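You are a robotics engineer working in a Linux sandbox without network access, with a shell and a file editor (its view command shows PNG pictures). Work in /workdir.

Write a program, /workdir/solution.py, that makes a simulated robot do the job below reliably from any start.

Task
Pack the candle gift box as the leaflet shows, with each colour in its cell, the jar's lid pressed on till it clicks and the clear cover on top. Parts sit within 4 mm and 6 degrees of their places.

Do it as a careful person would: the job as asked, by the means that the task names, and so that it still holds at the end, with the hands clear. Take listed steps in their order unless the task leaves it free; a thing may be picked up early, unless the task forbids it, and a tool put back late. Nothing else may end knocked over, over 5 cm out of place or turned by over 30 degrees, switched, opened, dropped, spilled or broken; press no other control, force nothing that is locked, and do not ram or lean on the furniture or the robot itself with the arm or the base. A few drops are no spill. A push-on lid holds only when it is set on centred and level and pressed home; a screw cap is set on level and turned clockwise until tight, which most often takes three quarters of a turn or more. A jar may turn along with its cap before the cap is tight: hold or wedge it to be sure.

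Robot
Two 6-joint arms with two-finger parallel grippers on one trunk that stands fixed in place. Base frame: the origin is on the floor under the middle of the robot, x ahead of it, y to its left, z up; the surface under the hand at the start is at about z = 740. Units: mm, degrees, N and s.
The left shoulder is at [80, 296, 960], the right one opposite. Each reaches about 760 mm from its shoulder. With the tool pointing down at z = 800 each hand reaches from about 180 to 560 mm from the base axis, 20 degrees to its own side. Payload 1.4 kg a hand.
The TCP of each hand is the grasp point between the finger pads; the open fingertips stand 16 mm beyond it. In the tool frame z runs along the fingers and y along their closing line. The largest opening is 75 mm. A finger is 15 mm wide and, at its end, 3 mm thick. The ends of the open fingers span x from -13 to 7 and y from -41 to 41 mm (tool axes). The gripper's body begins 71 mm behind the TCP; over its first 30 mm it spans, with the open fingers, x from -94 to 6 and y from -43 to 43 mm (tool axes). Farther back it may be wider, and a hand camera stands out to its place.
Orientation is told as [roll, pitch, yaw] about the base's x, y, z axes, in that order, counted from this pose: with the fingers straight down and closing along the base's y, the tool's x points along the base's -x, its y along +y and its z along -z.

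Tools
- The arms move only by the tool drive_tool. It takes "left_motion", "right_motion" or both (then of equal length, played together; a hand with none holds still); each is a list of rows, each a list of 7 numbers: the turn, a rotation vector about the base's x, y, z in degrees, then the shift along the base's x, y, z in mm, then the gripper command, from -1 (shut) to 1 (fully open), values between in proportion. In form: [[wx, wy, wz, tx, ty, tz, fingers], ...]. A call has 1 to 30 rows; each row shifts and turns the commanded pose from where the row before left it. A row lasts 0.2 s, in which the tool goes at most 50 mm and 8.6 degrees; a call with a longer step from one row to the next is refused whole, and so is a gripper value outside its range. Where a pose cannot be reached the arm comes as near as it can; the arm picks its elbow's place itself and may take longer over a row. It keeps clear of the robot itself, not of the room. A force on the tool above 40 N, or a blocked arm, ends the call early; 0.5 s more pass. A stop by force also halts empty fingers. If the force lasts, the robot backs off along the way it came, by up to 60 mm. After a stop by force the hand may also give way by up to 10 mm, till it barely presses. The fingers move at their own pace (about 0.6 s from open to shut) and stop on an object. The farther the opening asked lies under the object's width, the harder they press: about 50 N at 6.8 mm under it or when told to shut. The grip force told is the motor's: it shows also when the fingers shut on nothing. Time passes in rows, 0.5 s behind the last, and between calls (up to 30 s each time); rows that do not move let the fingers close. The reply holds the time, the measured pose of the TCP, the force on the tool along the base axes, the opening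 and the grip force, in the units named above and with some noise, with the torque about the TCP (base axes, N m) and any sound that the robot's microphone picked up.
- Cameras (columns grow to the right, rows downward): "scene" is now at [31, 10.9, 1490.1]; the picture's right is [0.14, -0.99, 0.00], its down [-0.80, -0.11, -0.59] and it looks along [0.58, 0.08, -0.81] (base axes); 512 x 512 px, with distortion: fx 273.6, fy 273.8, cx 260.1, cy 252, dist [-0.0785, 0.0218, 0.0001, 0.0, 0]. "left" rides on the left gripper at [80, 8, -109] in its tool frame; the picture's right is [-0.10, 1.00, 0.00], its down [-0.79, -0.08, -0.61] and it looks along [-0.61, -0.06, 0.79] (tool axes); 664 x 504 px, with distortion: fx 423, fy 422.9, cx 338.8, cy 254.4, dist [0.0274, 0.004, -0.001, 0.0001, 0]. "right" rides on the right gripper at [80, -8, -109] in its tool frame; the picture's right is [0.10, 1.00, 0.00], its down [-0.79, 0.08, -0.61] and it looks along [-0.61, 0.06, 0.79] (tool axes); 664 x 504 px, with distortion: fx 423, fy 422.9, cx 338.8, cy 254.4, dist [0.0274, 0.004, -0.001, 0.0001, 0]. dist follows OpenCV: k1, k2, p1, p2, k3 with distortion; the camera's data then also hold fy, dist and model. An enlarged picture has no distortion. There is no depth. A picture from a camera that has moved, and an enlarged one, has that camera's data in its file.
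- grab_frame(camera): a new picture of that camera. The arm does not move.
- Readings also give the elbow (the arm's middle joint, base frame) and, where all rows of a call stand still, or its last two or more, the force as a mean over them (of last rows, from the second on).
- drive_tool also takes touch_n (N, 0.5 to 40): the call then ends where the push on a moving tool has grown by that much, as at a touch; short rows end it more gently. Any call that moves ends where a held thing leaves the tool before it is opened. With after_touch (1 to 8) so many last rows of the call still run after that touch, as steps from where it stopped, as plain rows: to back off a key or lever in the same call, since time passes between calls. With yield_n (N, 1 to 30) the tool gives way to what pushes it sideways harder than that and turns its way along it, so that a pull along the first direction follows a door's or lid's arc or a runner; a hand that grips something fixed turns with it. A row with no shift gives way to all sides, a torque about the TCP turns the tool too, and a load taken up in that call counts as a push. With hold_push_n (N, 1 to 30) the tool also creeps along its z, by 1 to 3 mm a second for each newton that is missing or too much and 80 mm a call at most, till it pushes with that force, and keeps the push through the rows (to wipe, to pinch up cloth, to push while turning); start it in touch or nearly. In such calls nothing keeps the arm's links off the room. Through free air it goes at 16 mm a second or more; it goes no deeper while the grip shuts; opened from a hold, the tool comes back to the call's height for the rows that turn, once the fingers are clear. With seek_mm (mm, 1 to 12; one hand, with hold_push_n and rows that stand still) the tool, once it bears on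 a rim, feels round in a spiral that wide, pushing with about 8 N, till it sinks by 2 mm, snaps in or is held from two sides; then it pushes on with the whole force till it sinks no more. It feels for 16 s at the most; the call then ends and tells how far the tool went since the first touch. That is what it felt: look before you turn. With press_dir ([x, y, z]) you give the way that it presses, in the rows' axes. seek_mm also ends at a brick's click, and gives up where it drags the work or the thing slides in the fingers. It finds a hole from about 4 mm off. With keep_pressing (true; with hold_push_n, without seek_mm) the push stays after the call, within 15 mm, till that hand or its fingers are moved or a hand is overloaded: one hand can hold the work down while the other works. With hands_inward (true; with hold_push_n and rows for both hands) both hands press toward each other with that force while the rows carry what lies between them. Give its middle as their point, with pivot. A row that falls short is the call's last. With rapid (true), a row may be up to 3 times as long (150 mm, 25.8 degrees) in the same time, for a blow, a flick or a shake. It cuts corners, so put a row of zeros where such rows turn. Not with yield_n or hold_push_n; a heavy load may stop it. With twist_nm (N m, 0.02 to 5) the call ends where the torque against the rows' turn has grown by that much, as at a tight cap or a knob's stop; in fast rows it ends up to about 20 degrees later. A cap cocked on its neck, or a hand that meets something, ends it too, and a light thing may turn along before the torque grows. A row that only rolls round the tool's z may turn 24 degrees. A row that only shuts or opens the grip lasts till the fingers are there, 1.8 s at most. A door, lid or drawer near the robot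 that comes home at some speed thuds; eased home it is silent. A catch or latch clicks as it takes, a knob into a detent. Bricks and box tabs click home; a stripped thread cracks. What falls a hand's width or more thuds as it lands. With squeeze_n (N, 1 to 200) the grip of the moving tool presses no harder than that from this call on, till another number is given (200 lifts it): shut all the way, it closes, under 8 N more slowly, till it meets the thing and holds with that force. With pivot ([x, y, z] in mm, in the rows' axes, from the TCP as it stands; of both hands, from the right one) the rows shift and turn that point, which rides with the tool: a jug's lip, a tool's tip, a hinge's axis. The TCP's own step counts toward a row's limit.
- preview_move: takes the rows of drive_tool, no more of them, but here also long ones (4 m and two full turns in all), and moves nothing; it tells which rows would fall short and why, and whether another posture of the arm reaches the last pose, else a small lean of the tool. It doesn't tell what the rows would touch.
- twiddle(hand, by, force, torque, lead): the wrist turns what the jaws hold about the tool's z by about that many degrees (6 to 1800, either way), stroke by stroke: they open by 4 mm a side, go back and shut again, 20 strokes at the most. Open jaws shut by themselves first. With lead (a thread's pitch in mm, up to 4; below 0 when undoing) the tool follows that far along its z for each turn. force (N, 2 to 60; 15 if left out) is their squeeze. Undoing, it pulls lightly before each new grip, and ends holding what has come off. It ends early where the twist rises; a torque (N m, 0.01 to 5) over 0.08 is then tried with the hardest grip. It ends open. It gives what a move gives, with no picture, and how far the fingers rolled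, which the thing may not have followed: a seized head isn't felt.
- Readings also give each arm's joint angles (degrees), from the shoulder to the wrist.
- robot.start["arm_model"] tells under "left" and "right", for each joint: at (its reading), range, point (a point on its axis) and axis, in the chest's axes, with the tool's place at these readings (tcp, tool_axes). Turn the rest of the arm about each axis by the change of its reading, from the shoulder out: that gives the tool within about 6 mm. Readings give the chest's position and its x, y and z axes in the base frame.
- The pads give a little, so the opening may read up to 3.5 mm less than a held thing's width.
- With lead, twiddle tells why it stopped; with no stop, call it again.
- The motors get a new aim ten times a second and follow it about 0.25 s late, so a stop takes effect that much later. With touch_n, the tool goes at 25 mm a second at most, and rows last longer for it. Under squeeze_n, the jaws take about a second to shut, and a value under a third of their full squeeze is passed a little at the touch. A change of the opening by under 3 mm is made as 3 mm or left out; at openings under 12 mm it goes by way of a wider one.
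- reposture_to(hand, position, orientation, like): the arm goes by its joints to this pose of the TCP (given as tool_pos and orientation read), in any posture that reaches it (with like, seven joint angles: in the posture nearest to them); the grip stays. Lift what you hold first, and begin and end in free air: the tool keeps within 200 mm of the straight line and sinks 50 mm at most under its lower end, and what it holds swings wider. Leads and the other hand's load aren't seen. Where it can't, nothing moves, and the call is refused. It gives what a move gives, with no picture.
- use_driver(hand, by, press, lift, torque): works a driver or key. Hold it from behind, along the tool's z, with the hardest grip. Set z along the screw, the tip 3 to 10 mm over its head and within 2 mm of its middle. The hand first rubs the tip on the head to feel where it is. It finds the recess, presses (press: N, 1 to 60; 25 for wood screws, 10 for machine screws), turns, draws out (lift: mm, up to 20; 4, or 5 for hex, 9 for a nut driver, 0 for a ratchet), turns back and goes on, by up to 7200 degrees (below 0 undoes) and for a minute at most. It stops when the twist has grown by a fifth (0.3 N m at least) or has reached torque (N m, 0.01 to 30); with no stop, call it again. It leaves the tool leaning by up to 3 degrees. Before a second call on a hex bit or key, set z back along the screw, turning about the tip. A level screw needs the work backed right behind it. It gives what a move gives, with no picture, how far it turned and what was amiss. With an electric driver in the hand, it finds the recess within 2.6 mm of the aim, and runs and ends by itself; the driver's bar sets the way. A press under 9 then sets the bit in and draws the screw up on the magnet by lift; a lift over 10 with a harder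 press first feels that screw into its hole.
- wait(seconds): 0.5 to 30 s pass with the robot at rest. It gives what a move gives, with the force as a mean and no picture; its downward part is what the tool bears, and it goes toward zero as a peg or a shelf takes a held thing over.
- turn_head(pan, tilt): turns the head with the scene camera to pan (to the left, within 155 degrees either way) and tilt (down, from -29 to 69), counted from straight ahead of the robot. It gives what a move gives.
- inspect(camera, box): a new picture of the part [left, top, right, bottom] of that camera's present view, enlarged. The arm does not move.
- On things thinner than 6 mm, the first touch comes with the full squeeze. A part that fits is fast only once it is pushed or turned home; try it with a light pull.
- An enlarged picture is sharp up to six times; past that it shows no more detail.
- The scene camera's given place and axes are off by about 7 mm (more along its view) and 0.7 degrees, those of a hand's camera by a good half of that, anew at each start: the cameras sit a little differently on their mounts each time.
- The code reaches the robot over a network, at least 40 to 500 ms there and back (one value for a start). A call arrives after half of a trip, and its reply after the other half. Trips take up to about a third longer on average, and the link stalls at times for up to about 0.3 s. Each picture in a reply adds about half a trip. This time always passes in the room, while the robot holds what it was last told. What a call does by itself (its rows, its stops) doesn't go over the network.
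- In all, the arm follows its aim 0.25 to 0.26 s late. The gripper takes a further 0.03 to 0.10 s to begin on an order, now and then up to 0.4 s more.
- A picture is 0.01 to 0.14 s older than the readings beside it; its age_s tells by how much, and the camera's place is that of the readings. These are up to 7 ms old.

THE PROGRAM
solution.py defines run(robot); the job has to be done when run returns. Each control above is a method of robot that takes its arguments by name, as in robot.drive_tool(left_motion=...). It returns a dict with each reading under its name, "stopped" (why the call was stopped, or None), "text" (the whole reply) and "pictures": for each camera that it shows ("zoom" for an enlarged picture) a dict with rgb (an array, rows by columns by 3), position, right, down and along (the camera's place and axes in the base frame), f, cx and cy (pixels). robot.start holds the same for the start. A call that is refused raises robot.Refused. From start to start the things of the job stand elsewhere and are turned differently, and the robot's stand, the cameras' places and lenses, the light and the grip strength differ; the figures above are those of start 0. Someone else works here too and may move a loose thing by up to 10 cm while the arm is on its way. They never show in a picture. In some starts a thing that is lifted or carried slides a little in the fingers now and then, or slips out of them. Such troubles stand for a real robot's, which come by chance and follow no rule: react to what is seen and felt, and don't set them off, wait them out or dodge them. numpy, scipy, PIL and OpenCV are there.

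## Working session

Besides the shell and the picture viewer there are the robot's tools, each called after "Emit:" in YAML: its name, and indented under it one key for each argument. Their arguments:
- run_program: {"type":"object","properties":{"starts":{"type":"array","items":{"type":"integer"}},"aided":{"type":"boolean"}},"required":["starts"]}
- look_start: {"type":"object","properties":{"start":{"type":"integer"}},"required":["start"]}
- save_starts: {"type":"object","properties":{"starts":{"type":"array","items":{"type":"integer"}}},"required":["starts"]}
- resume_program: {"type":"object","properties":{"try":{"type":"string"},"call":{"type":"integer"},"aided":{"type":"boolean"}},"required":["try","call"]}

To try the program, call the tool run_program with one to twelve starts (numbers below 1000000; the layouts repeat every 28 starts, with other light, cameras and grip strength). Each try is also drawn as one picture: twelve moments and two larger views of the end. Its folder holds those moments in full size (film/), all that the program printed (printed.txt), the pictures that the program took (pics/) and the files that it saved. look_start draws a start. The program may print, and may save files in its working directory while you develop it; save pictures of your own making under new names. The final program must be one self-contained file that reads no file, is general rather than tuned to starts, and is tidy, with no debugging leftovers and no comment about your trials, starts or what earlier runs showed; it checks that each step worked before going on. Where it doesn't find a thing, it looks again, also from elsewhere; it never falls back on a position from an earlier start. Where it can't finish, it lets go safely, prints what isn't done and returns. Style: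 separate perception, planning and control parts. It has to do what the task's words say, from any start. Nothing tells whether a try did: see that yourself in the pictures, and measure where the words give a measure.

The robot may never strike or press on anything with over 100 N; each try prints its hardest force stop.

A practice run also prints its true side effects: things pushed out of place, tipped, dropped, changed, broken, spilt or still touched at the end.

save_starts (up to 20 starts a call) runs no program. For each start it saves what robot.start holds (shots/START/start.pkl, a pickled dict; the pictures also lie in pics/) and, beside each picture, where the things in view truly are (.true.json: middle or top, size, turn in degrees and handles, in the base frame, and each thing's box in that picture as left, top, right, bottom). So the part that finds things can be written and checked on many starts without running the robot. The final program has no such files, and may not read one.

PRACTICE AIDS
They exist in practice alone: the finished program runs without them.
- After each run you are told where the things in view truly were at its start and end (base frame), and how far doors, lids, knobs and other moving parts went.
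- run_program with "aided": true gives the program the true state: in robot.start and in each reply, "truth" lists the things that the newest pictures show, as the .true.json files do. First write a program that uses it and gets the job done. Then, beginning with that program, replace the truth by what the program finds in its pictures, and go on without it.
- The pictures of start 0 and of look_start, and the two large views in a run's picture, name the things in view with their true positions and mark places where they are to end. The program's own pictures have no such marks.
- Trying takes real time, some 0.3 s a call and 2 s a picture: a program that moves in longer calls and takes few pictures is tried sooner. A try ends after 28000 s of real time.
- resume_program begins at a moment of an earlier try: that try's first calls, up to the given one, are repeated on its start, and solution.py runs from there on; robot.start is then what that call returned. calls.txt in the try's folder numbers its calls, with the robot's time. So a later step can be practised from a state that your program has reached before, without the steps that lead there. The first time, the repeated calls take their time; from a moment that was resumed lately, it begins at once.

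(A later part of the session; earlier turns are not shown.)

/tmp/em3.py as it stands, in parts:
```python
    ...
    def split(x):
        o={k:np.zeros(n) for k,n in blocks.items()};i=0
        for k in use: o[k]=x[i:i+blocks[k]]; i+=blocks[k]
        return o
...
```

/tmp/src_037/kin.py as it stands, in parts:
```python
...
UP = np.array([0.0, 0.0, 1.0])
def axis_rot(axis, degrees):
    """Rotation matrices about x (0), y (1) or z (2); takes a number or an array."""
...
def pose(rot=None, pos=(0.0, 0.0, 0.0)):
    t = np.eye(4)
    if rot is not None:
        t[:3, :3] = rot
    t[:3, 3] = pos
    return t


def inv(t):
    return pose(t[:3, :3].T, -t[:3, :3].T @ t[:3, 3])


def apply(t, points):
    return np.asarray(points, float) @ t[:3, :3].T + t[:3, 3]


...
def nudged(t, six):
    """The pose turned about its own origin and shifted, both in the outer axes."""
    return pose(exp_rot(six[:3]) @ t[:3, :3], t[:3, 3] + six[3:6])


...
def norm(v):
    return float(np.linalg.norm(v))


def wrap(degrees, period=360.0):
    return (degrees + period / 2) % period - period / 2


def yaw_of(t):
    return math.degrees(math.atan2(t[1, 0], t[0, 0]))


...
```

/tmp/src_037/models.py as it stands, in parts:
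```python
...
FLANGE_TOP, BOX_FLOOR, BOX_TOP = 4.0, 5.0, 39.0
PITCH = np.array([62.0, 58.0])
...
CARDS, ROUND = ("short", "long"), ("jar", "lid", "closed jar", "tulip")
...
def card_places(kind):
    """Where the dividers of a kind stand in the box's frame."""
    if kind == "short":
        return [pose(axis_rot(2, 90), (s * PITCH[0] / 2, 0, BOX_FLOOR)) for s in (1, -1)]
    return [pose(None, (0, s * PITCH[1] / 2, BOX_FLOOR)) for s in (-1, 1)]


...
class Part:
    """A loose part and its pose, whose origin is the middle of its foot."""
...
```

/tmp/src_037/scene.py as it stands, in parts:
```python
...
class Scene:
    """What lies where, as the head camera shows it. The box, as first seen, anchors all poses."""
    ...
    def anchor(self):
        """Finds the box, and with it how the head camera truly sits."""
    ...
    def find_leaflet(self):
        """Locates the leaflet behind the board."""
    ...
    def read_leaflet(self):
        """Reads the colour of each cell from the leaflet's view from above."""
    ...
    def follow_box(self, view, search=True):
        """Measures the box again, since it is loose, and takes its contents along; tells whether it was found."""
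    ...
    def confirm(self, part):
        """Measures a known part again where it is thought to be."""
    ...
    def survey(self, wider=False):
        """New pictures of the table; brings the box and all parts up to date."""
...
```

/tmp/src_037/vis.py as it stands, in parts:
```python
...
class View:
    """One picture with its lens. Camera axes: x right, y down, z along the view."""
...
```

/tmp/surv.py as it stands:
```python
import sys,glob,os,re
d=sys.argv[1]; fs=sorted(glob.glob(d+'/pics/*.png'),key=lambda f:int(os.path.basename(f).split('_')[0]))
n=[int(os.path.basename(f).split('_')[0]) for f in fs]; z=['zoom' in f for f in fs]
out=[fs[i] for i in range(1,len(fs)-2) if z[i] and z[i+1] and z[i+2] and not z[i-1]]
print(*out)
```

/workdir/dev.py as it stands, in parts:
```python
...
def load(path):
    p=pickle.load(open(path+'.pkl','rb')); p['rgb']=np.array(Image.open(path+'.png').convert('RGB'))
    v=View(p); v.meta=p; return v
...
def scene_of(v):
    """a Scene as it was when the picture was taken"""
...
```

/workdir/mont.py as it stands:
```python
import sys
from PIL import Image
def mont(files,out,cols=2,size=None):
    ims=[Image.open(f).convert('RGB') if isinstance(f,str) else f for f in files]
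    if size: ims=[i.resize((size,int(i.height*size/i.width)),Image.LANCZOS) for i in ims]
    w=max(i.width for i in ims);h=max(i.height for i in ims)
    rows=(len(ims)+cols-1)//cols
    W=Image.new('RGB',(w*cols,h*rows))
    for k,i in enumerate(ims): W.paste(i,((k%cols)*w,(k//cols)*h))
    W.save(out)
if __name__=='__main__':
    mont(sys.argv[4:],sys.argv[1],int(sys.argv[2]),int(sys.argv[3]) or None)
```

```bash
cd /workdir; cat src/vis.py; python3 /tmp/surv.py runs/037_start131 | tr ' ' '\n' | sed 's/.*pics.//' | tr '\n' ' '; ls runs/037_start131/pics | head -24 | tr '\n' ' '; cat runs/037_start131/pics/*_zoom.json | head -c 900
```

```text
from kin import *
def log(*a): pass  # DEV

# ---------------------------------------------------------------- perception: pictures and edge fitting

# How an edge shows: the weights of red, green and blue, and for a line half its width in mm.
RED, LIGHT, PINK, CARD, ORANGE, GREEN, BLUE, YELLOW, PALE, COOL, ANY, WIRE, TRIM = range(13)
LOOKS = np.array([[1, 0, 0, 0], [0.33, 0.33, 0.33, 0], [1.5, -1.5, 0, 0], [0, 1.5, -1.5, 0], [1, 0, -1, 0],
                  [-0.7, 1.2, -0.6, 0], [-1.2, 0, 1.2, 0], [0.3, 0.8, -0.9, 0], [0, 1, 0, 0], [0, 0, 1, 0],
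                  [0.45, 0.45, 0.45, 0], [0.4, 0.4, 0.4, 1.3], [0, 0.6, 0, 2.6]], np.float32)


class View:
    """One picture with its lens. Camera axes: x right, y down, z along the view."""

    def __init__(self, pic):
        self.rgb = np.ascontiguousarray(pic["rgb"])
        self.height, self.width = self.rgb.shape[:2]
        self.focal = np.array([pic["f"], pic.get("fy", pic["f"])], float)
        self.centre = np.array([pic["cx"], pic["cy"]], float)
        self.dist = np.array(pic.get("dist", np.zeros(5)), float)
        u, _, vt = np.linalg.svd(np.array([pic["right"], pic["down"], pic["along"]], float).T)
        self.told = pose(u @ vt, pic["position"])
        self.camera = self.told
        self.name = ""  # DEV
        self.blocked = np.zeros((self.height, self.width), bool)
        self.soft = cv2.GaussianBlur(self.rgb.astype(np.float32) / 255, (0, 0), 0.7)

    def project(self, points):
        xy = points[..., :2] / np.maximum(points[..., 2:], 1.0)
        r2 = np.minimum((xy ** 2).sum(-1, keepdims=True), 2.5)
        k1, k2, p1, p2, _ = self.dist
        cross = 2 * xy[..., :1] * xy[..., 1:]
        bent = xy * (1 + k1 * r2 + k2 * r2 ** 2) + cross * [p1, p2] + (r2 + 2 * xy ** 2) * [p2, p1]
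        return bent * self.focal + self.centre

    def rays(self, pixels):
        pixels = np.asarray(pixels, float)
        points = np.concatenate([(pixels - self.centre) / self.focal, np.ones(pixels.shape[:-1] + (1,))], -1)
        for _ in range(6):
            points[..., :2] += (pixels - self.project(points)) / self.focal
        return points

    def pixels_of(self, points):
        return self.project(apply(inv(self.camera), points))

    def on_level(self, pixels, z):
        """The points at the height z that these pixels show."""
        rays = self.rays(pixels) @ self.camera[:3, :3].T
        return self.camera[:3, 3] + rays * (z - self.camera[2, 3]) / np.minimum(rays[..., 2:], -1e-3)

    def scale_at(self, z):
        """Pixels per millimetre at the height z, in the middle of the picture."""
        return self.focal[0] / norm(self.on_level(np.array([self.width, self.height]) / 2, z) - self.camera[:3, 3])

    def inside(self, pixels, margin=3):
        return ((pixels >= margin) & (pixels <= [self.width - 1 - margin, self.height - 1 - margin])).all(-1)

    def free(self, pixels, margin=3):
        ok = self.inside(pixels, margin)
        at = np.rint(pixels[ok]).astype(int)
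        ok[ok] = ~self.blocked[at[:, 1], at[:, 0]]
        return ok


def take_picture(robot, camera, box=None):
    if box is None:
        return View(robot.grab_frame(camera=camera)["pictures"][camera])
    return View(robot.inspect(camera=camera, box=[int(v) for v in box])["pictures"]["zoom"])


def sample(image, pixels):
    shape = pixels.shape[:-1]
    if not pixels.size:
        return np.zeros(shape + image.shape[2:], np.float32)
    table = pixels.reshape(shape[0], -1, 2).astype(np.float32)
    values = cv2.remap(image, table, None, cv2.INTER_LINEAR, borderMode=cv2.BORDER_REPLICATE)
    return values.reshape(shape + image.shape[2:])


def saturation(colours):
    return np.ptp(colours, axis=-1) / (colours.max(-1) + 0.03)


class Edges:
    """Points on a model's edges: place, direction, the side on which a channel is higher, that channel."""

    def __init__(self, rows=None):
        self.rows = np.zeros((0, 10)) if rows is None else rows

    def add(self, points, along, high, kind):
        points = np.reshape(points, (-1, 3))
        parts = [np.broadcast_to(np.asarray(v, float), points.shape) for v in (points, along, high)]
        self.rows = np.vstack([self.rows, np.hstack(parts + [np.full((len(points), 1), kind)])])
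        return self

    def line(self, a, b, high, kind, step=4.0):
        a, b = np.asarray(a, float), np.asarray(b, float)
        n = max(1, int(norm(b - a) / step))
        return self.add(a + np.outer((np.arange(n) + 0.5) / n, b - a), unit(b - a), high, kind)

    def ring(self, radius, z, high, kind, keep=None, step=2.5):
        """A level circle; high counts outward and upward, and keep(outward directions) picks its points."""
        angles = np.linspace(0, 2 * math.pi, max(12, int(2 * math.pi * radius / step)), endpoint=False)
        out = np.stack([np.cos(angles), np.sin(angles), 0 * angles], 1)
        out = out if keep is None else out[keep(out)]
        return self.add(out * radius + UP * z, out[:, [1, 0, 2]] * [-1, 1, 0], out * high[0] + UP * high[1], kind)

    def outline(self, eye, profile, kind, sense=1, step=2.5):
        """The outline of a convex round body (radius, z from the foot up); sense 1: the channel is higher inside."""
        profile = np.asarray(profile, float)
        faces = [(0.0, -1.0)] + [unit([b[1] - a[1], a[0] - b[0]]) for a, b in zip(profile, profile[1:])] + [(0.0, 1.0)]
        for (radius, z), below, above in zip(profile, faces, faces[1:]):
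            def facing(out, face):
                return (out @ eye - radius) * face[0] + (eye[2] - z) * face[1]
            self.ring(radius, z, -sense * unit(np.add(below, above)), kind,
                      lambda out: facing(out, below) * facing(out, above) < 0, step)
        for a, b, face in zip(profile, profile[1:], faces[1:]):
            cosine = (a[0] - face[1] * (eye[2] - a[1]) / face[0]) / max(norm(eye[:2]), 1e-6)
            for side in (1, -1) if abs(cosine) < 1 else ():
                out = axis_rot(2, math.degrees(math.atan2(eye[1], eye[0]) + side * math.acos(cosine)))[:, 0]
                high = -sense * (out * face[0] + UP * face[1])
                self.line(out * a[0] + UP * a[1], out * b[0] + UP * b[1], high, kind, step)
        return self

    def ball(self, eye, centre, radius, kind, count=20):
        toward = unit(eye - centre)
        first = unit(np.cross(toward, [0.3, 0.5, 0.8]))
        angles = np.linspace(0, 2 * math.pi, count, endpoint=False)[:, None]
        out = np.cos(angles) * first + np.sin(angles) * np.cross(toward, first)
        return self.add(centre + radius * out, np.cross(toward, out), -out, kind)

    def without_hidden(self, eye, blocks, into=np.eye(4)):
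        """Drops the points behind any block (low corner, high corner); `into` leads to the blocks' frame."""
        if not len(blocks) or not len(self.rows):
            return self
        blocks, eye = np.asarray(blocks, float), apply(into, eye)
        ray = apply(into, self.rows[:, :3])[:, None] - eye
        ray = np.where(np.abs(ray) < 1e-9, 1e-9, ray)
        a, b = (blocks[:, 0] + 0.02 - eye) / ray, (blocks[:, 1] - 0.02 - eye) / ray
        enter, leave = np.minimum(a, b).max(-1), np.maximum(a, b).min(-1)
        return Edges(self.rows[~((enter < leave) & (enter < 1) & (leave > 0)).any(1)])


class Sight:
    """A model in one picture: model(eye) gives its visible edges, place(x) its pose in the camera's axes."""

    def __init__(self, view, model, place, sigma=1.0, leeway=0.6):
        self.view, self.model, self.place, self.sigma, self.leeway = view, model, place, sigma, leeway

    def lay_out(self, x):
        t = self.place(x)
        rows = self.model(inv(t)[:3, 3]).rows
        points = apply(t, rows[:, :3])
        pixels = self.view.project(points)
        along = self.view.project(points + 0.2 * rows[:, 3:6] @ t[:3, :3].T) - pixels
        high = self.view.project(points + 0.2 * rows[:, 6:9] @ t[:3, :3].T) - pixels
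        along /= np.maximum(np.linalg.norm(along, axis=1, keepdims=True), 1e-9)
        across = along[:, ::-1] * [1, -1]
        across *= np.where((across * high).sum(1) < 0, -1.0, 1.0)[:, None]
        keep = (points[:, 2] > 20) & self.view.free(pixels)
        self.scale = self.view.focal[0] / points[keep, 2]
        self.seen = keep.mean() if len(keep) else 0.0
        return rows[keep], pixels[keep], along[keep], across[keep]

    def response(self, kinds, pixels, along, across, offsets):
        """How much the picture looks like each edge at these offsets across it."""
        grid = (pixels[:, None, None] + offsets[:, None, None] * across[:, None, None]
                + np.arange(-2, 3)[:, None] * along[:, None, None])
        profile = sample(self.view.soft, grid).mean(2)
        looks = LOOKS[kinds]
        step = (profile[:, 2:] - profile[:, :-2]) * looks[:, None, :3]
        result = np.where((kinds == ANY)[:, None], np.linalg.norm(step, axis=2), step.sum(2))
        for kind in (WIRE, TRIM):
            line = kinds == kind
            if line.any():
                aside = (np.maximum(LOOKS[kind, 3] * self.scale, 1.8)[:, None] * across)[line, None, None]
                one, two = ((sample(self.view.soft, grid[line] + s * aside).mean(2) - profile[line]) * LOOKS[kind, :3]
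                            for s in (1, -1))
                depth = np.minimum(one, two).max(2)
                if kind == WIRE:
                    depth = np.sqrt(np.maximum((one * two).sum(2), 0)) * np.exp(-(saturation(profile[line]) / 0.4) ** 2)
                result[line] = depth[:, 1:-1]
        return result

    def match(self, x, reach, floor=0.012):
        """Looks across each edge for the nearest clear step of the right sense."""
        rows, pixels, along, across = self.lay_out(x)
        self.tried = len(rows)
        offsets = np.arange(-reach - 1.5, reach + 1.6, 0.5)
        slope = self.response(rows[:, 9].astype(int), pixels, along, across, offsets)
        left, mid, right = slope[:, :-2], slope[:, 1:-1], slope[:, 2:]
        peak = (mid >= left) & (mid > right) & (mid > floor)
        merit = peak * np.sqrt(np.maximum(mid, 0)) * np.exp(-0.7 * (offsets[2:-2] / reach) ** 2)
        i, j = np.arange(len(rows)), merit.argmax(1) if len(rows) else np.zeros(0, int)
        shift = offsets[2:-2][j] + 0.25 * (left - right)[i, j] / np.minimum((left - 2 * mid + right)[i, j], -1e-9)
        found = pixels + np.clip(shift, -reach - 1, reach + 1)[:, None] * across
        good = (merit[i, j] > 0) & self.view.free(found)
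        self.points, self.found, self.across = rows[good, :3], found[good], across[good]
        self.weight = np.minimum(mid[i, j][good] / (3 * floor), 1.0)

    def residual(self, x):
        return ((self.view.project(apply(self.place(x), self.points)) - self.found) * self.across).sum(1)


class Fit:
    """The unknowns, what the pictures tell of them, and how many edge points (and what share) agree."""

    def __init__(self, x, info, prior, score, tried):
        self.x, self.info, self.score, self.tried = x, info, score, tried
        self.cov = np.linalg.inv(info + prior)
        self.surprise = float(x @ prior @ x)
        self.share = score / max(tried, 1)


def fit_edges(sights, start, spread, reaches=(8, 4, 2.5, 2)):
    """Moves the unknowns x till the models' edges lie on the pictures'; spread is the prior's."""
    x = np.array(start, float)
    spread = np.asarray(spread, float)
    prior = np.diag(spread ** -2.0) if spread.ndim == 1 else np.linalg.inv(spread)

    def residual(at):
        return np.concatenate([s.residual(at) for s in sights])

    for reach in reaches:
        for s in sights:
            s.match(x, reach)
        strength = np.concatenate([s.weight for s in sights])
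        base = np.concatenate([s.weight / s.sigma ** 2 for s in sights])
        r = residual(x)
        slope = np.stack([(residual(x + 0.01 * e) - r) / 0.01 for e in np.eye(len(x))], 1)
        for scale in (0.6, 0.35, 0.25, 0.25):
            w = base / (1 + (r / (scale * reach)) ** 2) ** 2
            info = slope.T @ (slope * w[:, None])
            step = -np.linalg.solve(info + prior, slope.T @ (w * r) + prior @ x)
            x, r = x + step, r + slope @ step
    leeway = np.concatenate([np.full(len(s.weight), s.leeway) for s in sights])
    return Fit(x, info, prior, float((strength * np.exp(-0.5 * (r / leeway) ** 2)).sum()), sum(s.tried for s in sights))


def best_shifts(sight, x, reach, count=4, turns=(0.0,)):
    """Turns of the camera (rotation vectors) that bring the model's outline onto the picture's."""
    view = sight.view
    rows, pixels, _, across = sight.lay_out(x)
    rows, pixels, across = (v[rows[:, 9] < ANY] for v in (rows, pixels, across))
    if len(rows) < 8:
        return []
    stride = max(1, int(reach / 20))
    steps = np.arange(-reach, reach + 1, stride)
    pad = int(reach + 60)
    slopes = {}
    for kind in np.unique(rows[:, 9]).astype(int):
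        soft = cv2.GaussianBlur(view.soft @ LOOKS[kind, :3], (0, 0), 0.8 * stride)
        g = np.dstack([cv2.Sobel(soft, cv2.CV_32F, 1, 0), cv2.Sobel(soft, cv2.CV_32F, 0, 1)]) / 8
        g /= np.linalg.norm(g, axis=2, keepdims=True) + 0.02 / stride
        g[view.blocked] = 0
        slopes[kind] = np.pad(g, ((pad, pad), (pad, pad), (0, 0)))
    middle = pixels.mean(0)
    found = []
    for turn in turns:
        spin = axis_rot(2, turn)[:2, :2]
        at = np.rint((pixels - middle) @ spin.T + middle).astype(int) + pad + steps[0]
        total = np.zeros((len(steps), len(steps)), np.float32)
        span = len(steps) * stride
        for (u, v), n, kind in list(zip(at, (across @ spin.T).astype(np.float32), rows[:, 9]))[::1 + len(rows) // 250]:
            patch = slopes[int(kind)][max(v, 0):v + span:stride, max(u, 0):u + span:stride]
            if patch.shape[:2] == total.shape:
                total += np.maximum(patch @ n, 0) ** 3
        for v, u in zip(*np.nonzero(total >= cv2.dilate(total, np.ones((5, 5))))):
            found.append((total[v, u], turn, steps[u], steps[v]))
    result = []
    for _, turn, du, dv in sorted(found, reverse=True)[:count]:
        before, after = (unit(r) for r in view.rays([middle, middle + [du, dv]]))
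        result.append(log_rot(exp_rot(np.degrees(np.cross(before, after))) @ exp_rot(before * turn)))
    return result
008_zoom.png 064_zoom.png 080_zoom.png 119_zoom.png 171_zoom.png 212_zoom.png 253_zoom.png 293_zoom.png 335_zoom.png 367_zoom.png 395_zoom.png 425_zoom.png 451_zoom.png 479_zoom.png 503_zoom.png 526_zoom.png 552_zoom.png 576_zoom.png 000_left.json 000_left.png 000_right.json 000_right.png 000_scene.json 000_scene.png 007_scene.json 007_scene.png 008_zoom.json 008_zoom.png 009_zoom.json 009_zoom.png 010_zoom.json 010_zoom.png 011_zoom.json 011_zoom.png 012_zoom.json 012_zoom.png 013_zoom.json 013_zoom.png 014_zoom.json 014_zoom.png 016_zoom.json 016_zoom.png {"position": [30.7, -0.1, 1488.9], "right": [-0.0014, -1.0, 0.0], "down": [-0.8194, 0.0011, -0.5733], "along": [0.5733, -0.0008, -0.8194], "f": 1332.2, "cx": 365.2, "cy": 320.3, "age_s": 0.047}{"position": [30.7, -0.1, 1488.9], "right": [-0.0014, -1.0, 0.0], "down": [-0.8194, 0.0011, -0.5733], "along": [0.5733, -0.0008, -0.8194], "f": 800.2, "cx": 80.5, "cy": 252.9, "age_s": 0.05}{"position": [30.7, -0.1, 1488.9], "right": [-0.0014, -1.0, 0.0], "down": [-0.8194, 0.0011, -0.5733], "along": [0.5733, -0.0008, -0.8194], "f": 779.4, "cx": 600.7, "cy": 255.9, "age_s": 0.037}{"position": [30.7, -0.1, 1488.9], "right": [-0.0014, -1.0, 0.0], "down": [-0.8194, 0.0011, -0.5733], "along": [0.5733, -0.0008, -0.8194], "f": 793.8, "cx": 225.7, "cy": 503.3, "age_s": 0.043}{"position": [30.7, -0.1, 1488.9], "right": [-0.0014, -1.0, 0.0], "down": [-0.8194, 0.0011, -0.5733], "along": [0.5733, -0.0008, -0.8
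```

```bash
cd /workdir; python3 - <<'E'
import glob,pickle,os
for r in ['021','022','023','027','030','031','032']:
    ds=sorted(glob.glob(f'runs/{r}_start*'))
    fs=sorted(glob.glob(ds[0]+'/v*survey.pkl'))
    if not fs: print(r,'none'); continue
    p=pickle.load(open(fs[-3],'rb')); print(r,len(ds),p['truth'] is not None and str(p['truth'])[:600])
E
ls /tmp/*.py /workdir/*.py
```

```text
021 12 [{'name': 'short card divider', 'centre': [512.0, 15.0, 771.0], 'size': [172.0, 3.0, 34.0], 'yaw': -90.0, 'tilt': 0, 'foot_top_z': [754.0, 788.0]}, {'name': 'short card divider', 'centre': [450.0, 15.0, 771.0], 'size': [172.0, 3.0, 34.0], 'yaw': -90.0, 'tilt': 0, 'foot_top_z': [754.0, 788.0]}, {'name': 'long card divider', 'centre': [481.0, -14.0, 771.0], 'size': [184.0, 3.0, 34.0], 'yaw': 0.0, 'tilt': 180, 'foot_top_z': [754.0, 788.0]}, {'name': 'long card divider', 'centre': [480.0, 44.0, 771.0], 'size': [184.0, 3.0, 34.0], 'yaw': 0.0, 'tilt': 180, 'foot_top_z': [754.0, 788.0]}, {'name': 'pi
022 12 [{'name': 'short card divider', 'centre': [449.0, 17.0, 771.0], 'size': [172.0, 3.0, 34.0], 'yaw': -90.0, 'tilt': 0, 'foot_top_z': [754.0, 788.0]}, {'name': 'short card divider', 'centre': [511.0, 17.0, 771.0], 'size': [172.0, 3.0, 34.0], 'yaw': -90.0, 'tilt': 0, 'foot_top_z': [754.0, 788.0]}, {'name': 'long card divider', 'centre': [480.0, -12.0, 771.0], 'size': [184.0, 3.0, 34.0], 'yaw': 0.0, 'tilt': 180, 'foot_top_z': [754.0, 788.0]}, {'name': 'long card divider', 'centre': [480.0, 46.0, 771.0], 'size': [184.0, 3.0, 34.0], 'yaw': 0.0, 'tilt': 180, 'foot_top_z': [754.0, 788.0]}, {'name': 'pi
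023 12 [{'name': 'short card divider', 'centre': [514.0, 17.0, 771.0], 'size': [172.0, 3.0, 34.0], 'yaw': -90.0, 'tilt': 0, 'foot_top_z': [754.0, 788.0]}, {'name': 'short card divider', 'centre': [452.0, 17.0, 771.0], 'size': [172.0, 3.0, 34.0], 'yaw': -90.0, 'tilt': 0, 'foot_top_z': [754.0, 788.0]}, {'name': 'long card divider', 'centre': [483.0, -12.0, 771.0], 'size': [184.0, 3.0, 34.0], 'yaw': 0.0, 'tilt': 179, 'foot_top_z': [754.0, 788.0]}, {'name': 'long card divider', 'centre': [482.0, 46.0, 771.0], 'size': [184.0, 3.0, 34.0], 'yaw': 0.0, 'tilt': 180, 'foot_top_z': [754.0, 788.0]}, {'name': 'pi
027 12 False
030 12 False
031 12 False
032 12 False
/tmp/a.py
/tmp/a1.py
/tmp/acc.py
/tmp/b.py
/tmp/ba.py
/tmp/ba2.py
/tmp/c.py
/tmp/c1.py
/tmp/c2.py
/tmp/c3.py
/tmp/c4.py
/tmp/c5.py
/tmp/cmp.py
/tmp/e1.py
/tmp/e2.py
/tmp/e3.py
/tmp/e4.py
/tmp/e5.py
/tmp/e6.py
/tmp/em.py
/tmp/em2.py
/tmp/em3.py
/tmp/f1.py
/tmp/f2.py
/tmp/f3.py
/tmp/f4.py
/tmp/f5.py
/tmp/f6.py
/tmp/fg.py
/tmp/fg2.py
/tmp/final_033.py
/tmp/final_037.py
/tmp/g.py
/tmp/gd.py
/tmp/k.py
/tmp/k1.py
/tmp/l1.py
/tmp/l2.py
/tmp/lay.py
/tmp/lf.py
/tmp/lint.py
/tmp/m1.py
/tmp/m2.py
/tmp/m3.py
/tmp/p1.py
/tmp/p2.py
/tmp/p3.py
/tmp/park.py
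/tmp/pl.py
/tmp/q1.py
/tmp/q2.py
/tmp/reseat.py
/tmp/s1.py
/tmp/s2.py
/tmp/skew.py
/tmp/skew2.py
/tmp/sub.py
/tmp/surv.py
/tmp/t1.py
/tmp/t2.py
/tmp/t3.py
/tmp/t4.py
/tmp/v1.py
/tmp/v2.py
/tmp/v3.py
/tmp/v4.py
/tmp/x.py
/workdir/build.py
/workdir/cal_shape.py
/workdir/dev.py
/workdir/devplan.py
/workdir/devscene.py
/workdir/mkresume.py
/workdir/mont.py
/workdir/replay.py
/workdir/sol_023.py
/workdir/sol_024.py
/workdir/solution.py
```

```bash
cd /workdir; cat /tmp/acc.py; echo ------; cat /tmp/reseat.py; echo -----; cat dev.py devscene.py | head -80
```

```text
import re,glob,sys,numpy as np
np.set_printoptions(precision=2,suppress=True,linewidth=200)
def vec(s): return np.array([float(v) for v in s.split()])
rows=[]
for f in sorted(sum([glob.glob('/workdir/runs/%s_start*/log.txt'%r) for r in sys.argv[1:]],[])):
    for blk in open(f).read().split('\nLEG ')[1:]:
        L=blk.split('\n'); m=re.match(r'\d+ (\w+ tulip|jar|lid|closed jar) (\w+) cost \d+ \[(.*?)\] -> \[(.*?)\] \[(.*?)\]',L[0])
        if not m or 'TROUBLE' in blk or 'lower 0' not in blk: continue
        i=[k for k,l in enumerate(L) if 'lower 0' in l][-1]
        pre=[l for l in L[:i] if 'settle' in l][-1]; post=[l for l in L[i:] if 'settle' in l][-1]; push=[l for l in L[i:] if 'push' in l]
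        name={'lid':'closed jar'}.get(m[1],m[1])
        sv=[l for l in L[i:] if l.strip().startswith(name+' [')]
        if not sv: continue
        p=vec(re.search(r'\[(.*?)\]',sv[-1])[1])[:2]; e=p-np.round(p/[62,58])*[62,58]
        g=lambda l: vec(re.findall(r'\[(.*?)\]',l)[-1])
        rows.append((name.split()[-1],m[2],e,g(pre),g(post),int(post.split()[1]),len(push),np.round(p/[62,58]),f))
for kind in ('tulip','jar'):
  for h in ('left','right'):
    R=[r for r in rows if r[0]==kind and r[1]==h]
    if not R: continue
    E=np.array([r[2] for r in R]); M=np.array([-r[4][3:5] for r in R]); n=np.linalg.norm(E,axis=1)
    print(kind,h,len(R),'err mean',E.mean(0),'sd',E.std(0),'| tool miss mean',M.mean(0),'sd',M.std(0),'| rest mean',(E-M).mean(0),'sd',(E-M).std(0),'| >2,2.5,3.2:',[(n>t).sum() for t in (2,2.5,3.2)])
for r in rows:
    if np.linalg.norm(r[2])>2.4: print(r[0],r[1],r[7],'err',r[2],'post',r[4],'tries',r[5],r[6],r[8][14:25])
------
import re,glob,sys,numpy as np
np.set_printoptions(precision=1,suppress=True,linewidth=200)
def vec(s): return np.array([float(v) for v in s.split()])
for f in sorted(glob.glob('/workdir/runs/0[23]*_start*/log.txt')):
    if int(f.split('/')[3][:3])<22: continue
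    hist={}
    for blk in open(f).read().split('\nLEG ')[1:]:
        L=blk.split('\n'); m=re.match(r'\d+ (\w+ tulip|jar|lid|closed jar) (\w+) cost \d+ \[(.*?)\] -> \[(.*?)\] \[(.*?)\]',L[0])
        if not m: continue
        name={'lid':'closed jar'}.get(m[1],m[1])
        sv=[l for l in L if l.strip().startswith(name+' [')]
        if not sv: continue
        p=vec(re.search(r'\[(.*?)\]',sv[-1])[1])[:2]; c=np.round(p/[62,58]); e=p-c*[62,58]
        if np.abs(c).max()>1 or np.abs(e).max()>12: continue
        hist.setdefault((name,)+tuple(c.astype(int).tolist()),[]).append((m[2][0],e,'T' if 'TROUBLE' in blk else ''))
    for k,v in hist.items():
        if len(v)>1: print(f[14:25],k,*['%s%s%s'%x for x in v])
-----
import sys,pickle,glob,os
sys.path.insert(0,'/workdir/src')
from vis import *
from PIL import Image
from mont import mont
np.set_printoptions(precision=2,suppress=True,linewidth=160)
def load(path):
    p=pickle.load(open(path+'.pkl','rb')); p['rgb']=np.array(Image.open(path+'.png').convert('RGB'))
    v=View(p); v.meta=p; return v
def darkmask(v):
    im=cv2.GaussianBlur(v.rgb,(0,0),1.5).astype(int)
    m=((im.max(2)<75)&(im.max(2)-im.min(2)<30)).astype(np.uint8)
    m=cv2.morphologyEx(m,cv2.MORPH_OPEN,np.ones((5,5),np.uint8))
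    v.blocked=cv2.dilate(m,np.ones((9,9),np.uint8))>0
def draw(v,items,scale=1,crop=None):
    im=cv2.resize(v.rgb,None,fx=scale,fy=scale,interpolation=cv2.INTER_CUBIC)
    for px,col in items:
        for p in np.atleast_2d(px):
            if np.abs(p).max()<5000: cv2.circle(im,tuple(np.rint(((p+.5)*scale-.5)*8).astype(int)),8,col,-1,cv2.LINE_AA,3)
    if crop: im=im[crop[1]*scale:crop[3]*scale,crop[0]*scale:crop[2]*scale]
    return Image.fromarray(im)
def toolread(st,h): return pose(Rotation.from_euler('xyz',st[h+'_orientation'],degrees=True).as_matrix()@TOOL_DOWN,st[h+'_tool_pos'])
from track import *
def tracker_of(v,h):
    t=HandTracker(h); a=v.meta['arms'][h]; t.x=a['x'].copy(); t.cov=a['cov'].copy(); return t,a
def handcam(v,learn=True):
    h=v.meta['cam']; t,a=tracker_of(v,h); t.block_hand(v,a['opening'])
    box=(v.meta.get('extra') or {}).get('box')
    if learn and box is not None: v.fit=t.learn_pose(v,a['q'],[(box_edges,box)])
    v.tracker=t; v.tool=t.tool(a['q']); return t.camera(a['q'])
def truth(v,key): return [t for t in v.meta['truth'] if key in t['name']]
def show(sight,x,scale=2,pad=25,found=True):
    rows,px,_,_=sight.lay_out(x)
    lo=np.maximum(px.min(0)-pad,0).astype(int); hi=(px.max(0)+pad).astype(int)
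    return draw(sight.view,[(px,(0,255,255))]+([(sight.found,(255,0,0))] if found else []),scale,(*lo,*hi))
def tiles(ims,out,cols,size=400):
    res=[]
    for im in ims:
        s=size/max(im.size); res.append(im.resize((int(im.width*s),int(im.height*s)),Image.LANCZOS))
    mont(res,out,cols)
def scene_of(v):
    """a Scene as it was when the picture was taken"""
    import scene as S
    st=v.meta['scene']; sc=S.Scene(None)
    for k in ('box','board','leaflet','error','balance','scheme'): setattr(sc,k,st[k])
    sc.stock=st.get('stock',sc.stock)
    sc.parts=[Part(k,p.copy(),c) for k,c,p in st['parts']]
    if v.meta['cam']=='scene': v.camera=nudged(v.told,sc.error)
    sc.views=[v]
    return sc
def pic(run,n):
    import glob
    return load(glob.glob('/workdir/runs/%s/v%03d_*.pkl'%(run,n))[0][:-4])
import sys; sys.path.insert(0,'/workdir')
from dev import *
def scene_fit(v,box):
    s=Sight(v,box_edges,lambda x: inv(nudged(v.told,x))@box)
    sp=[.7,.7,.7,7,7,7]
    fits=[fit_edges([s],np.r_[-v.told[:3,:3]@w,0,0,0],sp,(12,8,5,3,2,2)) for w in best_shifts(s,np.zeros(6),60,3,(-1,0,1))]
    f=max(fits,key=lambda f:f.score); return f
def rectify(v,cam,frame,lo,hi,res):
    xs=np.arange(lo[0],hi[0],res); ys=np.arange(lo[1],hi[1],res)
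    G=np.stack(np.meshgrid(xs[::-1],ys[::-1],indexing='ij'),-1); P=np.concatenate([G,np.zeros(G.shape[:2]+(1,))],-1)
    return sample(v.rgb,v.project(apply(inv(cam)@frame,P)))
if __name__=='__main__':
  ims=[]
  for st in (2,10,13):
    d=f'runs/010_start{st}/'
    v=load(d+'v001_sz_box'); box=v.meta['extra']['box']; f=scene_fit(v,box); print(f.x,f.share,np.sqrt(np.diag(np.linalg.inv(f.info))))
    w=load(d+'v000_s_all'); cam=nudged(w.told,f.x)
    im=rectify(w,cam,shifted(box,[0,0,-9]),(-350,-800),(650,900),2).copy()
    for y in range(-800,900,100): cv2.line(im,((900-y)//2,0),((900-y)//2,15 if y else 40),(255,0,0),1)
    for x in range(-300,650,100): cv2.line(im,(0,(650-x)//2),(15 if x else 40,(650-x)//2),(255,0,0),1)
    ims.append(Image.fromarray(im))
    if st!=13:
        l=load(d+'v003_sz_leaf'); ims.append(Image.fromarray(l.rgb))
  mont(ims,'/tmp/m1.png',2)
```

```bash
cd /workdir; cat > /tmp/meas.py <<'E'
import sys; sys.path.insert(0,'/workdir')
from dev import *
from multiprocessing import Pool
def one(d):
    fs=sorted(glob.glob(d+'/v*survey.pkl'))
    out=[]
    # last survey of the box with 8 tulips in box and no cover
    for f in fs[::-1]:
        p=pickle.load(open(f,'rb'))
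        if p['box'] is None or p['box'][2]-p['box'][0]>130: continue
        st=p['scene']; box=st['box']
        inb=[(k,c,q) for k,c,q in st['parts'] if (np.abs(apply(inv(box),q[:3,3])[:2])<96).all()]
        if any(k=='cover' for k,c,q in inb) or sum(k=='tulip' for k,c,q in inb)<8: continue
        v=load(f[:-4]); sc=scene_of(v); sc.follow_box(v)
        tr=p['truth']
        names=[t['name'] for t in tr]
        tb=[t for t in tr if 'box' in t['name'] and 'cover' not in t['name']]
        cards=[t for t in tr if 'divider' in t['name']]
        if len(cards)<4: return []
        sh=[t for t in cards if 'short' in t['name']]; lo=[t for t in cards if 'long' in t['name']]
        c=np.array([np.mean([t['centre'][0] for t in sh]),np.mean([t['centre'][1] for t in lo])])
        yaw=np.mean([wrap(t['yaw'],90) for t in cards])
        for part in sc.parts:
            if part.kind not in('tulip','closed jar'): continue
            ok=sc.confirm(part)
            loc=apply(inv(sc.box),part.middle)[:2]; cell=np.round(loc/PITCH)
            T=[axis_rot(2,-yaw)[:2,:2]@(np.array(t['centre'][:2])-c) for t in tr if 'candle' in t['name']]
            t=min(T,key=lambda t:norm(t-loc))
            out.append((d,part.kind,part.colour,cell,loc-cell*PITCH,t-cell*PITCH,part.share,c,bool(tb)))
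        return out
    return []
if __name__=='__main__':
    ds=sorted(glob.glob('runs/02[123]_start*'))
    R=sum(Pool(6).map(one,ds),[])
    pickle.dump(R,open('/tmp/meas.pkl','wb'))
    print(len(R),R[0])
    for cell in [(i,j) for i in (1,0,-1) for j in (1,0,-1)]:
        r=[x for x in R if tuple(x[3])==cell and norm(x[4]-x[5])<6]
        E=np.array([x[4]-x[5] for x in r]); T=np.array([x[5] for x in r])
        print(cell,len(r),'meas-true mean',E.mean(0),'sd',E.std(0),'max',np.abs(E).max(0),'| true mean',T.mean(0),'sd',T.std(0),'max',np.linalg.norm(T,axis=1).max().round(1))
E
nproc; python3 /tmp/meas.py
```

```text
2
279 ('runs/021_start0', 'closed jar', None, array([-0.,  0.]), array([-0.68,  1.27]), array([-1.,  1.]), 0.5575963382217215, array([481.,  15.]), False)
(1, 1) 31 meas-true mean [0.27 0.15] sd [0.48 0.63] max [1.2  1.48] | true mean [ 0.39 -0.01] sd [0.9  1.11] max 2.9
(1, 0) 31 meas-true mean [0.27 0.05] sd [0.43 0.83] max [0.94 1.81] | true mean [ 0.09 -0.24] sd [0.92 1.58] max 3.4
(1, -1) 31 meas-true mean [ 0.46 -0.05] sd [0.42 0.67] max [1.19 1.53] | true mean [0.2  0.05] sd [1.06 1.31] max 3.2
(0, 1) 31 meas-true mean [0.16 0.02] sd [0.51 0.6 ] max [1.11 1.18] | true mean [0.4  0.89] sd [1.03 1.34] max 3.2
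(0, 0) 31 meas-true mean [0.32 0.11] sd [0.44 0.65] max [1.34 1.42] | true mean [0.47 0.11] sd [0.83 1.17] max 3.2
(0, -1) 31 meas-true mean [ 0.29 -0.05] sd [0.44 0.53] max [1.14 1.21] | true mean [ 0.65 -0.25] sd [1.05 1.3 ] max 3.2
(-1, 1) 31 meas-true mean [ 0.06 -0.14] sd [0.51 0.55] max [1.37 1.27] | true mean [1.03 0.11] sd [0.94 1.27] max 3.4
(-1, 0) 31 meas-true mean [ 0.17 -0.12] sd [0.4  0.51] max [1.12 1.06] | true mean [0.3  0.04] sd [1.   1.16] max 3.0
(-1, -1) 31 meas-true mean [ 0.46 -0.27] sd [0.5  0.58] max [1.29 1.35] | true mean [0.7  0.68] sd [0.9  0.89] max 2.6
```

```bash
cd /workdir; cat > /tmp/rep131.py <<'E'
import sys,json; sys.path.insert(0,'/workdir')
from dev import *
import scene as S
d=sys.argv[1]
fs=sorted(glob.glob(d+'/pics/*.png'),key=lambda f:int(os.path.basename(f).split('_')[0]))
def P(f):
    p=json.load(open(f[:-4]+'.json')); p['rgb']=np.array(Image.open(f).convert('RGB')); return p
class R:
    def __init__(s): s.q=[f for f in fs if not os.path.basename(f).startswith('000') and ('zoom' in f or 'scene' in f)]
    def grab_frame(s,camera): return {'pictures':{camera:P(s.q.pop(0))}}
    def inspect(s,camera,box): return {'pictures':{'zoom':P(s.q.pop(0))}}
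r=R(); sc=S.Scene(r); sc.anchor(); sc.find_leaflet(); sc.read_leaflet()
z=['zoom' in f for f in fs]
sv=[i for i in range(1,len(fs)-2) if z[i] and z[i+1] and z[i+2] and not z[i-1]][1:]
ims=[]
for i in sv:
    v=View(P(fs[i])); v.camera=nudged(v.told,sc.error); sc.views=[v]
    sc.parts=[]; sc.follow_box(v)
    sc.parts=[Part(k,sc.box@at) for k in CARDS for at in card_places(k)]
    cand=[Part('tulip',sc.box@pose(None,[*(PITCH*c),BOX_FLOOR]),sc.scheme[c]) for c in S.CELLS]+[Part('closed jar',sc.box@pose(None,UP*BOX_FLOOR))]
    found=[p for p in cand if sc.confirm(p)]
    sc.parts+=found; sc.follow_box(v); 
    s=''
    for p in found:
        sc.confirm(p); loc=apply(inv(sc.box),p.middle)[:2]; c=np.round(loc/PITCH); s+=' %d,%d:%s'%(c[0],c[1],(loc-c*PITCH).round(1))
    print(os.path.basename(fs[i])[:3],sc.box[:2,3],'%.1f'%yaw_of(sc.box),s)
E
python3 /tmp/rep131.py runs/037_start131
```

```text
064 [584.52  69.14] -0.3 
080 [552.78  72.36] -0.2 
119 [552.66  72.63] -0.2 
171 [552.49  72.15] -0.2 
212 [552.42  72.35] -0.3 
253 [552.58  72.25] -0.3 
293 [552.7  72.3] -0.3 
335 [553.07  72.51] -0.3  0,0:[ 1.6 -0.6]
367 [553.06  72.51] -0.3  1,1:[-1.2 -0.4] 0,0:[ 1.6 -0.6]
395 [553.06  72.51] -0.3  1,1:[-1.1 -0.4] 1,0:[-1.4  0.7] 0,0:[ 1.4 -0.6]
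425 [553.03  72.43] -0.3  1,1:[-1.1 -0.4] 1,0:[-1.3  0.7] 1,-1:[ 1.4 -0.2] 0,0:[ 1.4 -0.6]
451 [553.04  72.51] -0.3  1,1:[-1.1 -0.4] 1,0:[-1.3  0.7] 1,-1:[ 1.3 -0.3] 0,1:[0.2 1.6] 0,0:[ 1.4 -0.6]
479 [553.04  72.41] -0.3  1,1:[-1.1 -0.5] 1,0:[-1.4  0.7] 1,-1:[ 1.3 -0.3] 0,1:[0.2 1.6] 0,-1:[0.3 0.2] 0,0:[ 1.4 -0.6]
503 [553.07  72.5 ] -0.3  1,1:[-1.1 -0.5] 1,0:[-1.4  0.7] 1,-1:[ 1.4 -0.3] 0,1:[0.2 1.6] 0,-1:[0.3 0.2] -1,1:[ 1.2 -0.1] 0,0:[ 1.4 -0.6]
526 [553.07  72.5 ] -0.3  1,1:[-1.2 -0.4] 1,0:[-1.4  0.7] 1,-1:[ 1.3 -0.2] 0,1:[0.2 1.5] 0,-1:[0.3 0.2] -1,1:[ 1.2 -0.1] -1,0:[ 0.6 -2. ] 0,0:[ 1.4 -0.6]
552 [553.06  72.52] -0.3  1,1:[-1.2 -0.4] 1,0:[-1.3  0.7] 1,-1:[ 1.3 -0.3] 0,1:[0.2 1.5] 0,-1:[0.3 0.2] -1,1:[ 1.2 -0.1] -1,0:[ 0.5 -1.9] -1,-1:[ 1.2 -0.4] 0,0:[ 1.4 -0.7]
576 [553.78  72.4 ] -0.3  1,-1:[ 2.5 -2.7] 0,1:[-0.7  1.6] 0,-1:[-0.5  0.2] -1,1:[ 0.5 -0.2] -1,0:[-0.1 -1.9] -1,-1:[ 0.4 -0.3] 0,0:[ 0.6 -0.7]
```

```bash
cd /workdir; python3 - <<'E'
from PIL import Image
im=Image.open('runs/037_start131/film.png'); print(im.size)
a=im.crop((120,700,520,900)).resize((1600,800),Image.LANCZOS)
b=Image.open('runs/037_start131/pics/552_zoom.png').convert('RGB').resize((800,800),Image.LANCZOS)
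W=Image.new('RGB',(1600,1600)); W.paste(a,(0,0)); W.paste(b,(0,800)); W.paste(Image.open('runs/037_start131/pics/576_zoom.png').convert('RGB').resize((800,800),Image.LANCZOS),(800,800)); W.save('/tmp/m.png')
E
```

```text
(1280, 1000)
```

View /tmp/m.png

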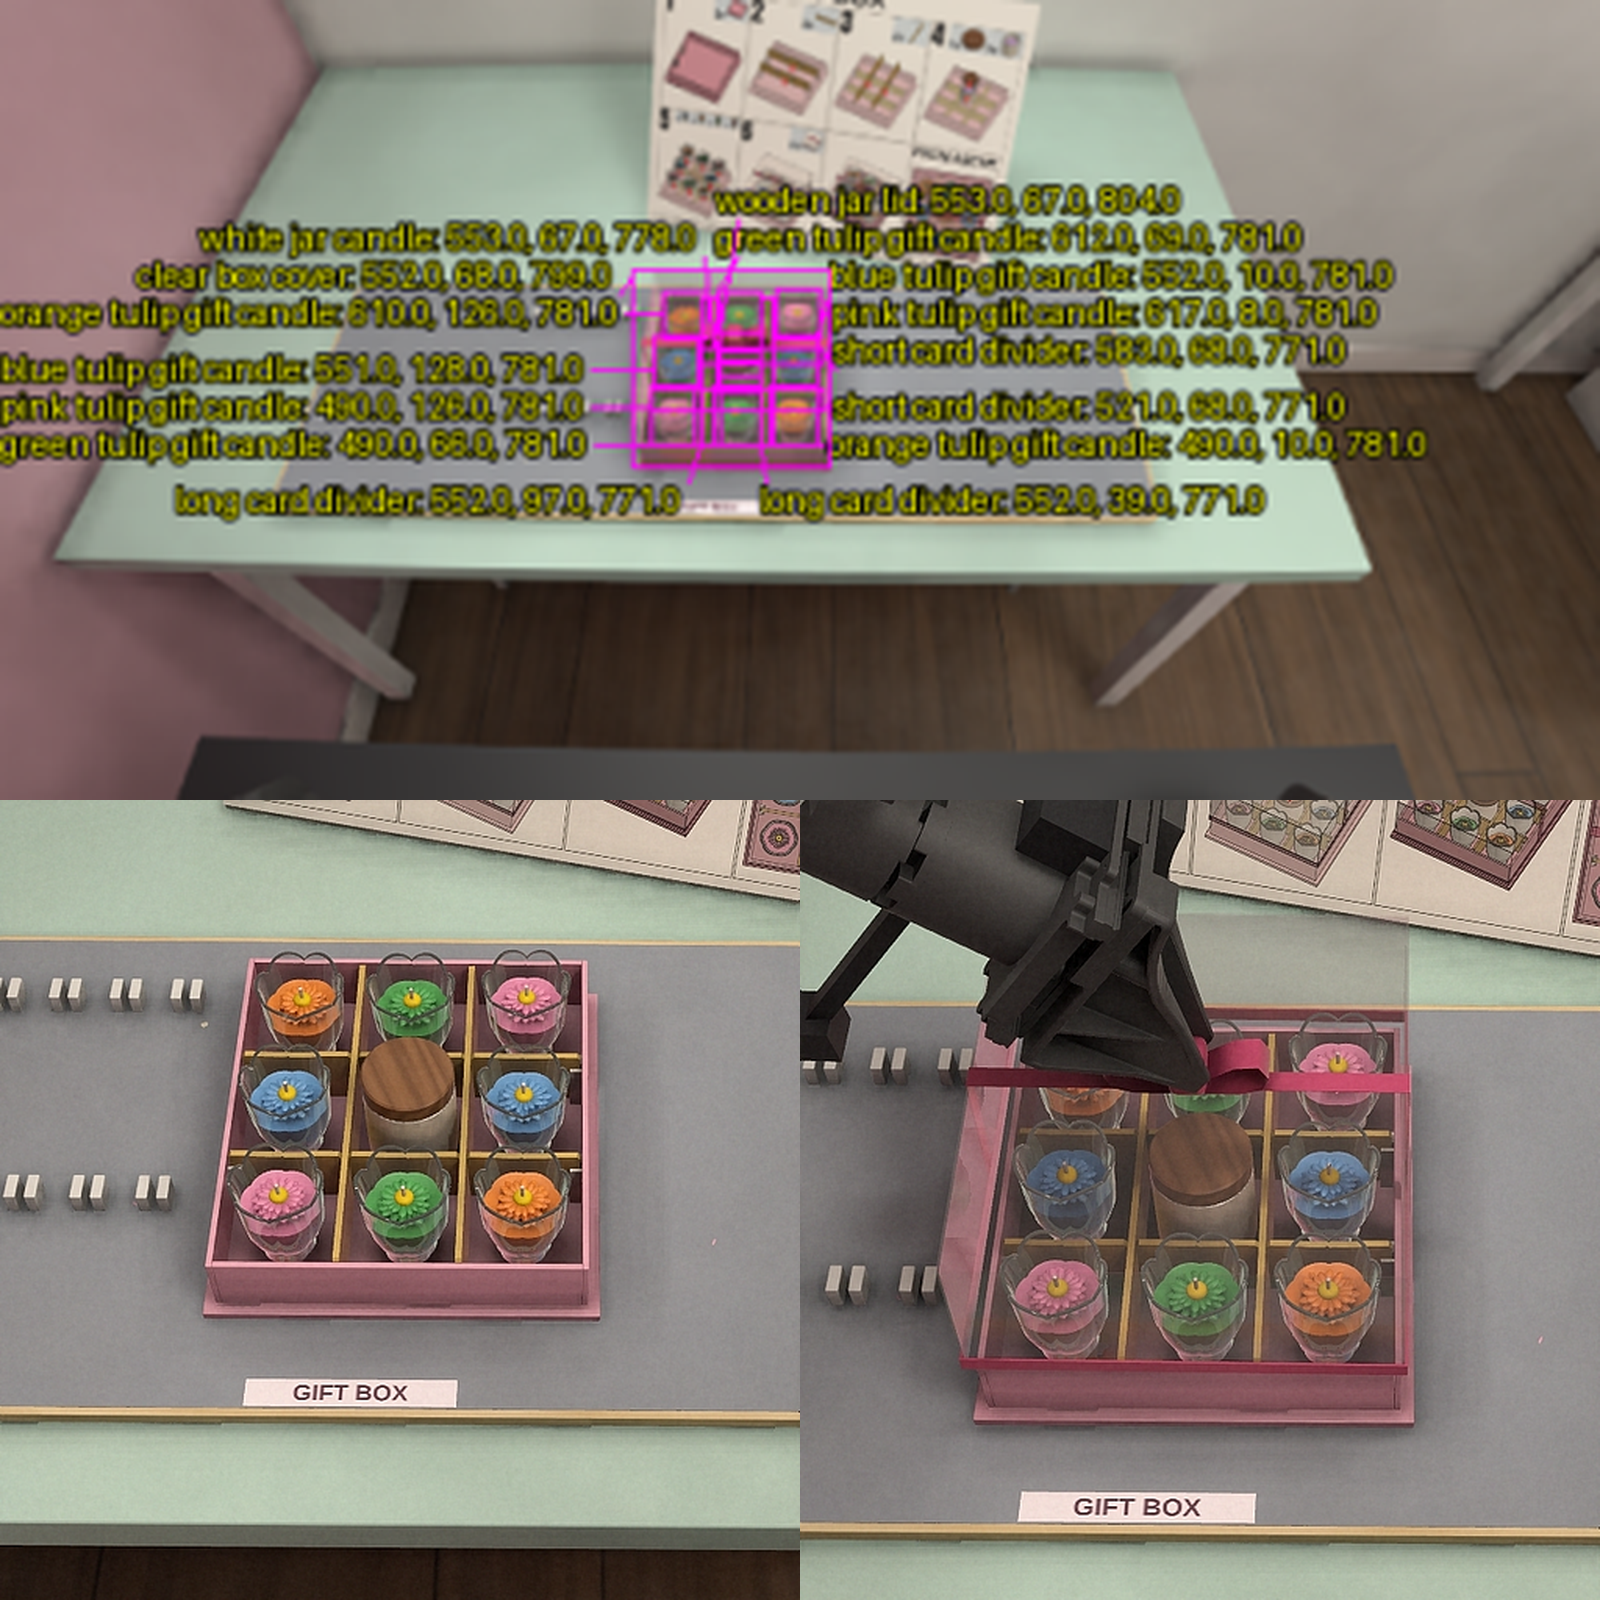

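```bash
cd /workdir; P=runs/037_start131/pics; ls $P | grep -v json | awk -F_ '$1>=552' | tr '\n' ' '; tail -50 runs/037_start131/calls.txt | tr '\n' ';'; python3 mont.py /tmp/m.png 3 520 $(ls $P/*.png | awk -F/ '{split($4,a,"_"); if (a[1]>=555) print}' | head -12)
```

```text
552_zoom.png 553_zoom.png 554_zoom.png 557_left.png 561_left.png 569_left.png 570_zoom.png 575_left.png 576_zoom.png 588_zoom.png 589_zoom.png 590_zoom.png 488 821.4 s drive_tool;489 821.5 s grab_frame;490 823.0 s drive_tool;491 825.8 s drive_tool;492 825.9 s grab_frame;493 827.4 s drive_tool;494 828.4 s drive_tool;495 830.0 s drive_tool;496 831.0 s drive_tool;497 832.4 s drive_tool;498 834.6 s drive_tool;499 840.8 s drive_tool;500 840.9 s inspect;501 841.2 s inspect;502 841.3 s inspect;503 842.7 s drive_tool;504 847.5 s drive_tool;505 847.6 s grab_frame;506 850.2 s drive_tool;507 852.6 s drive_tool;508 854.8 s drive_tool;509 854.8 s grab_frame;510 856.0 s drive_tool;511 857.0 s drive_tool;512 857.9 s drive_tool;513 858.9 s drive_tool;514 861.3 s drive_tool;515 864.1 s drive_tool;516 870.1 s drive_tool;517 870.2 s grab_frame;518 870.4 s inspect;519 871.9 s drive_tool;520 872.9 s drive_tool;521 875.2 s drive_tool;522 875.3 s grab_frame;523 875.4 s inspect;524 877.2 s drive_tool;525 878.2 s drive_tool;526 879.2 s drive_tool;527 880.2 s drive_tool;528 881.3 s drive_tool;529 883.7 s drive_tool;530 885.9 s drive_tool;531 888.3 s drive_tool;532 889.5 s drive_tool;533 891.7 s drive_tool;534 897.6 s drive_tool;535 897.7 s inspect;536 897.8 s inspect;537 898.0 s inspect;
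```

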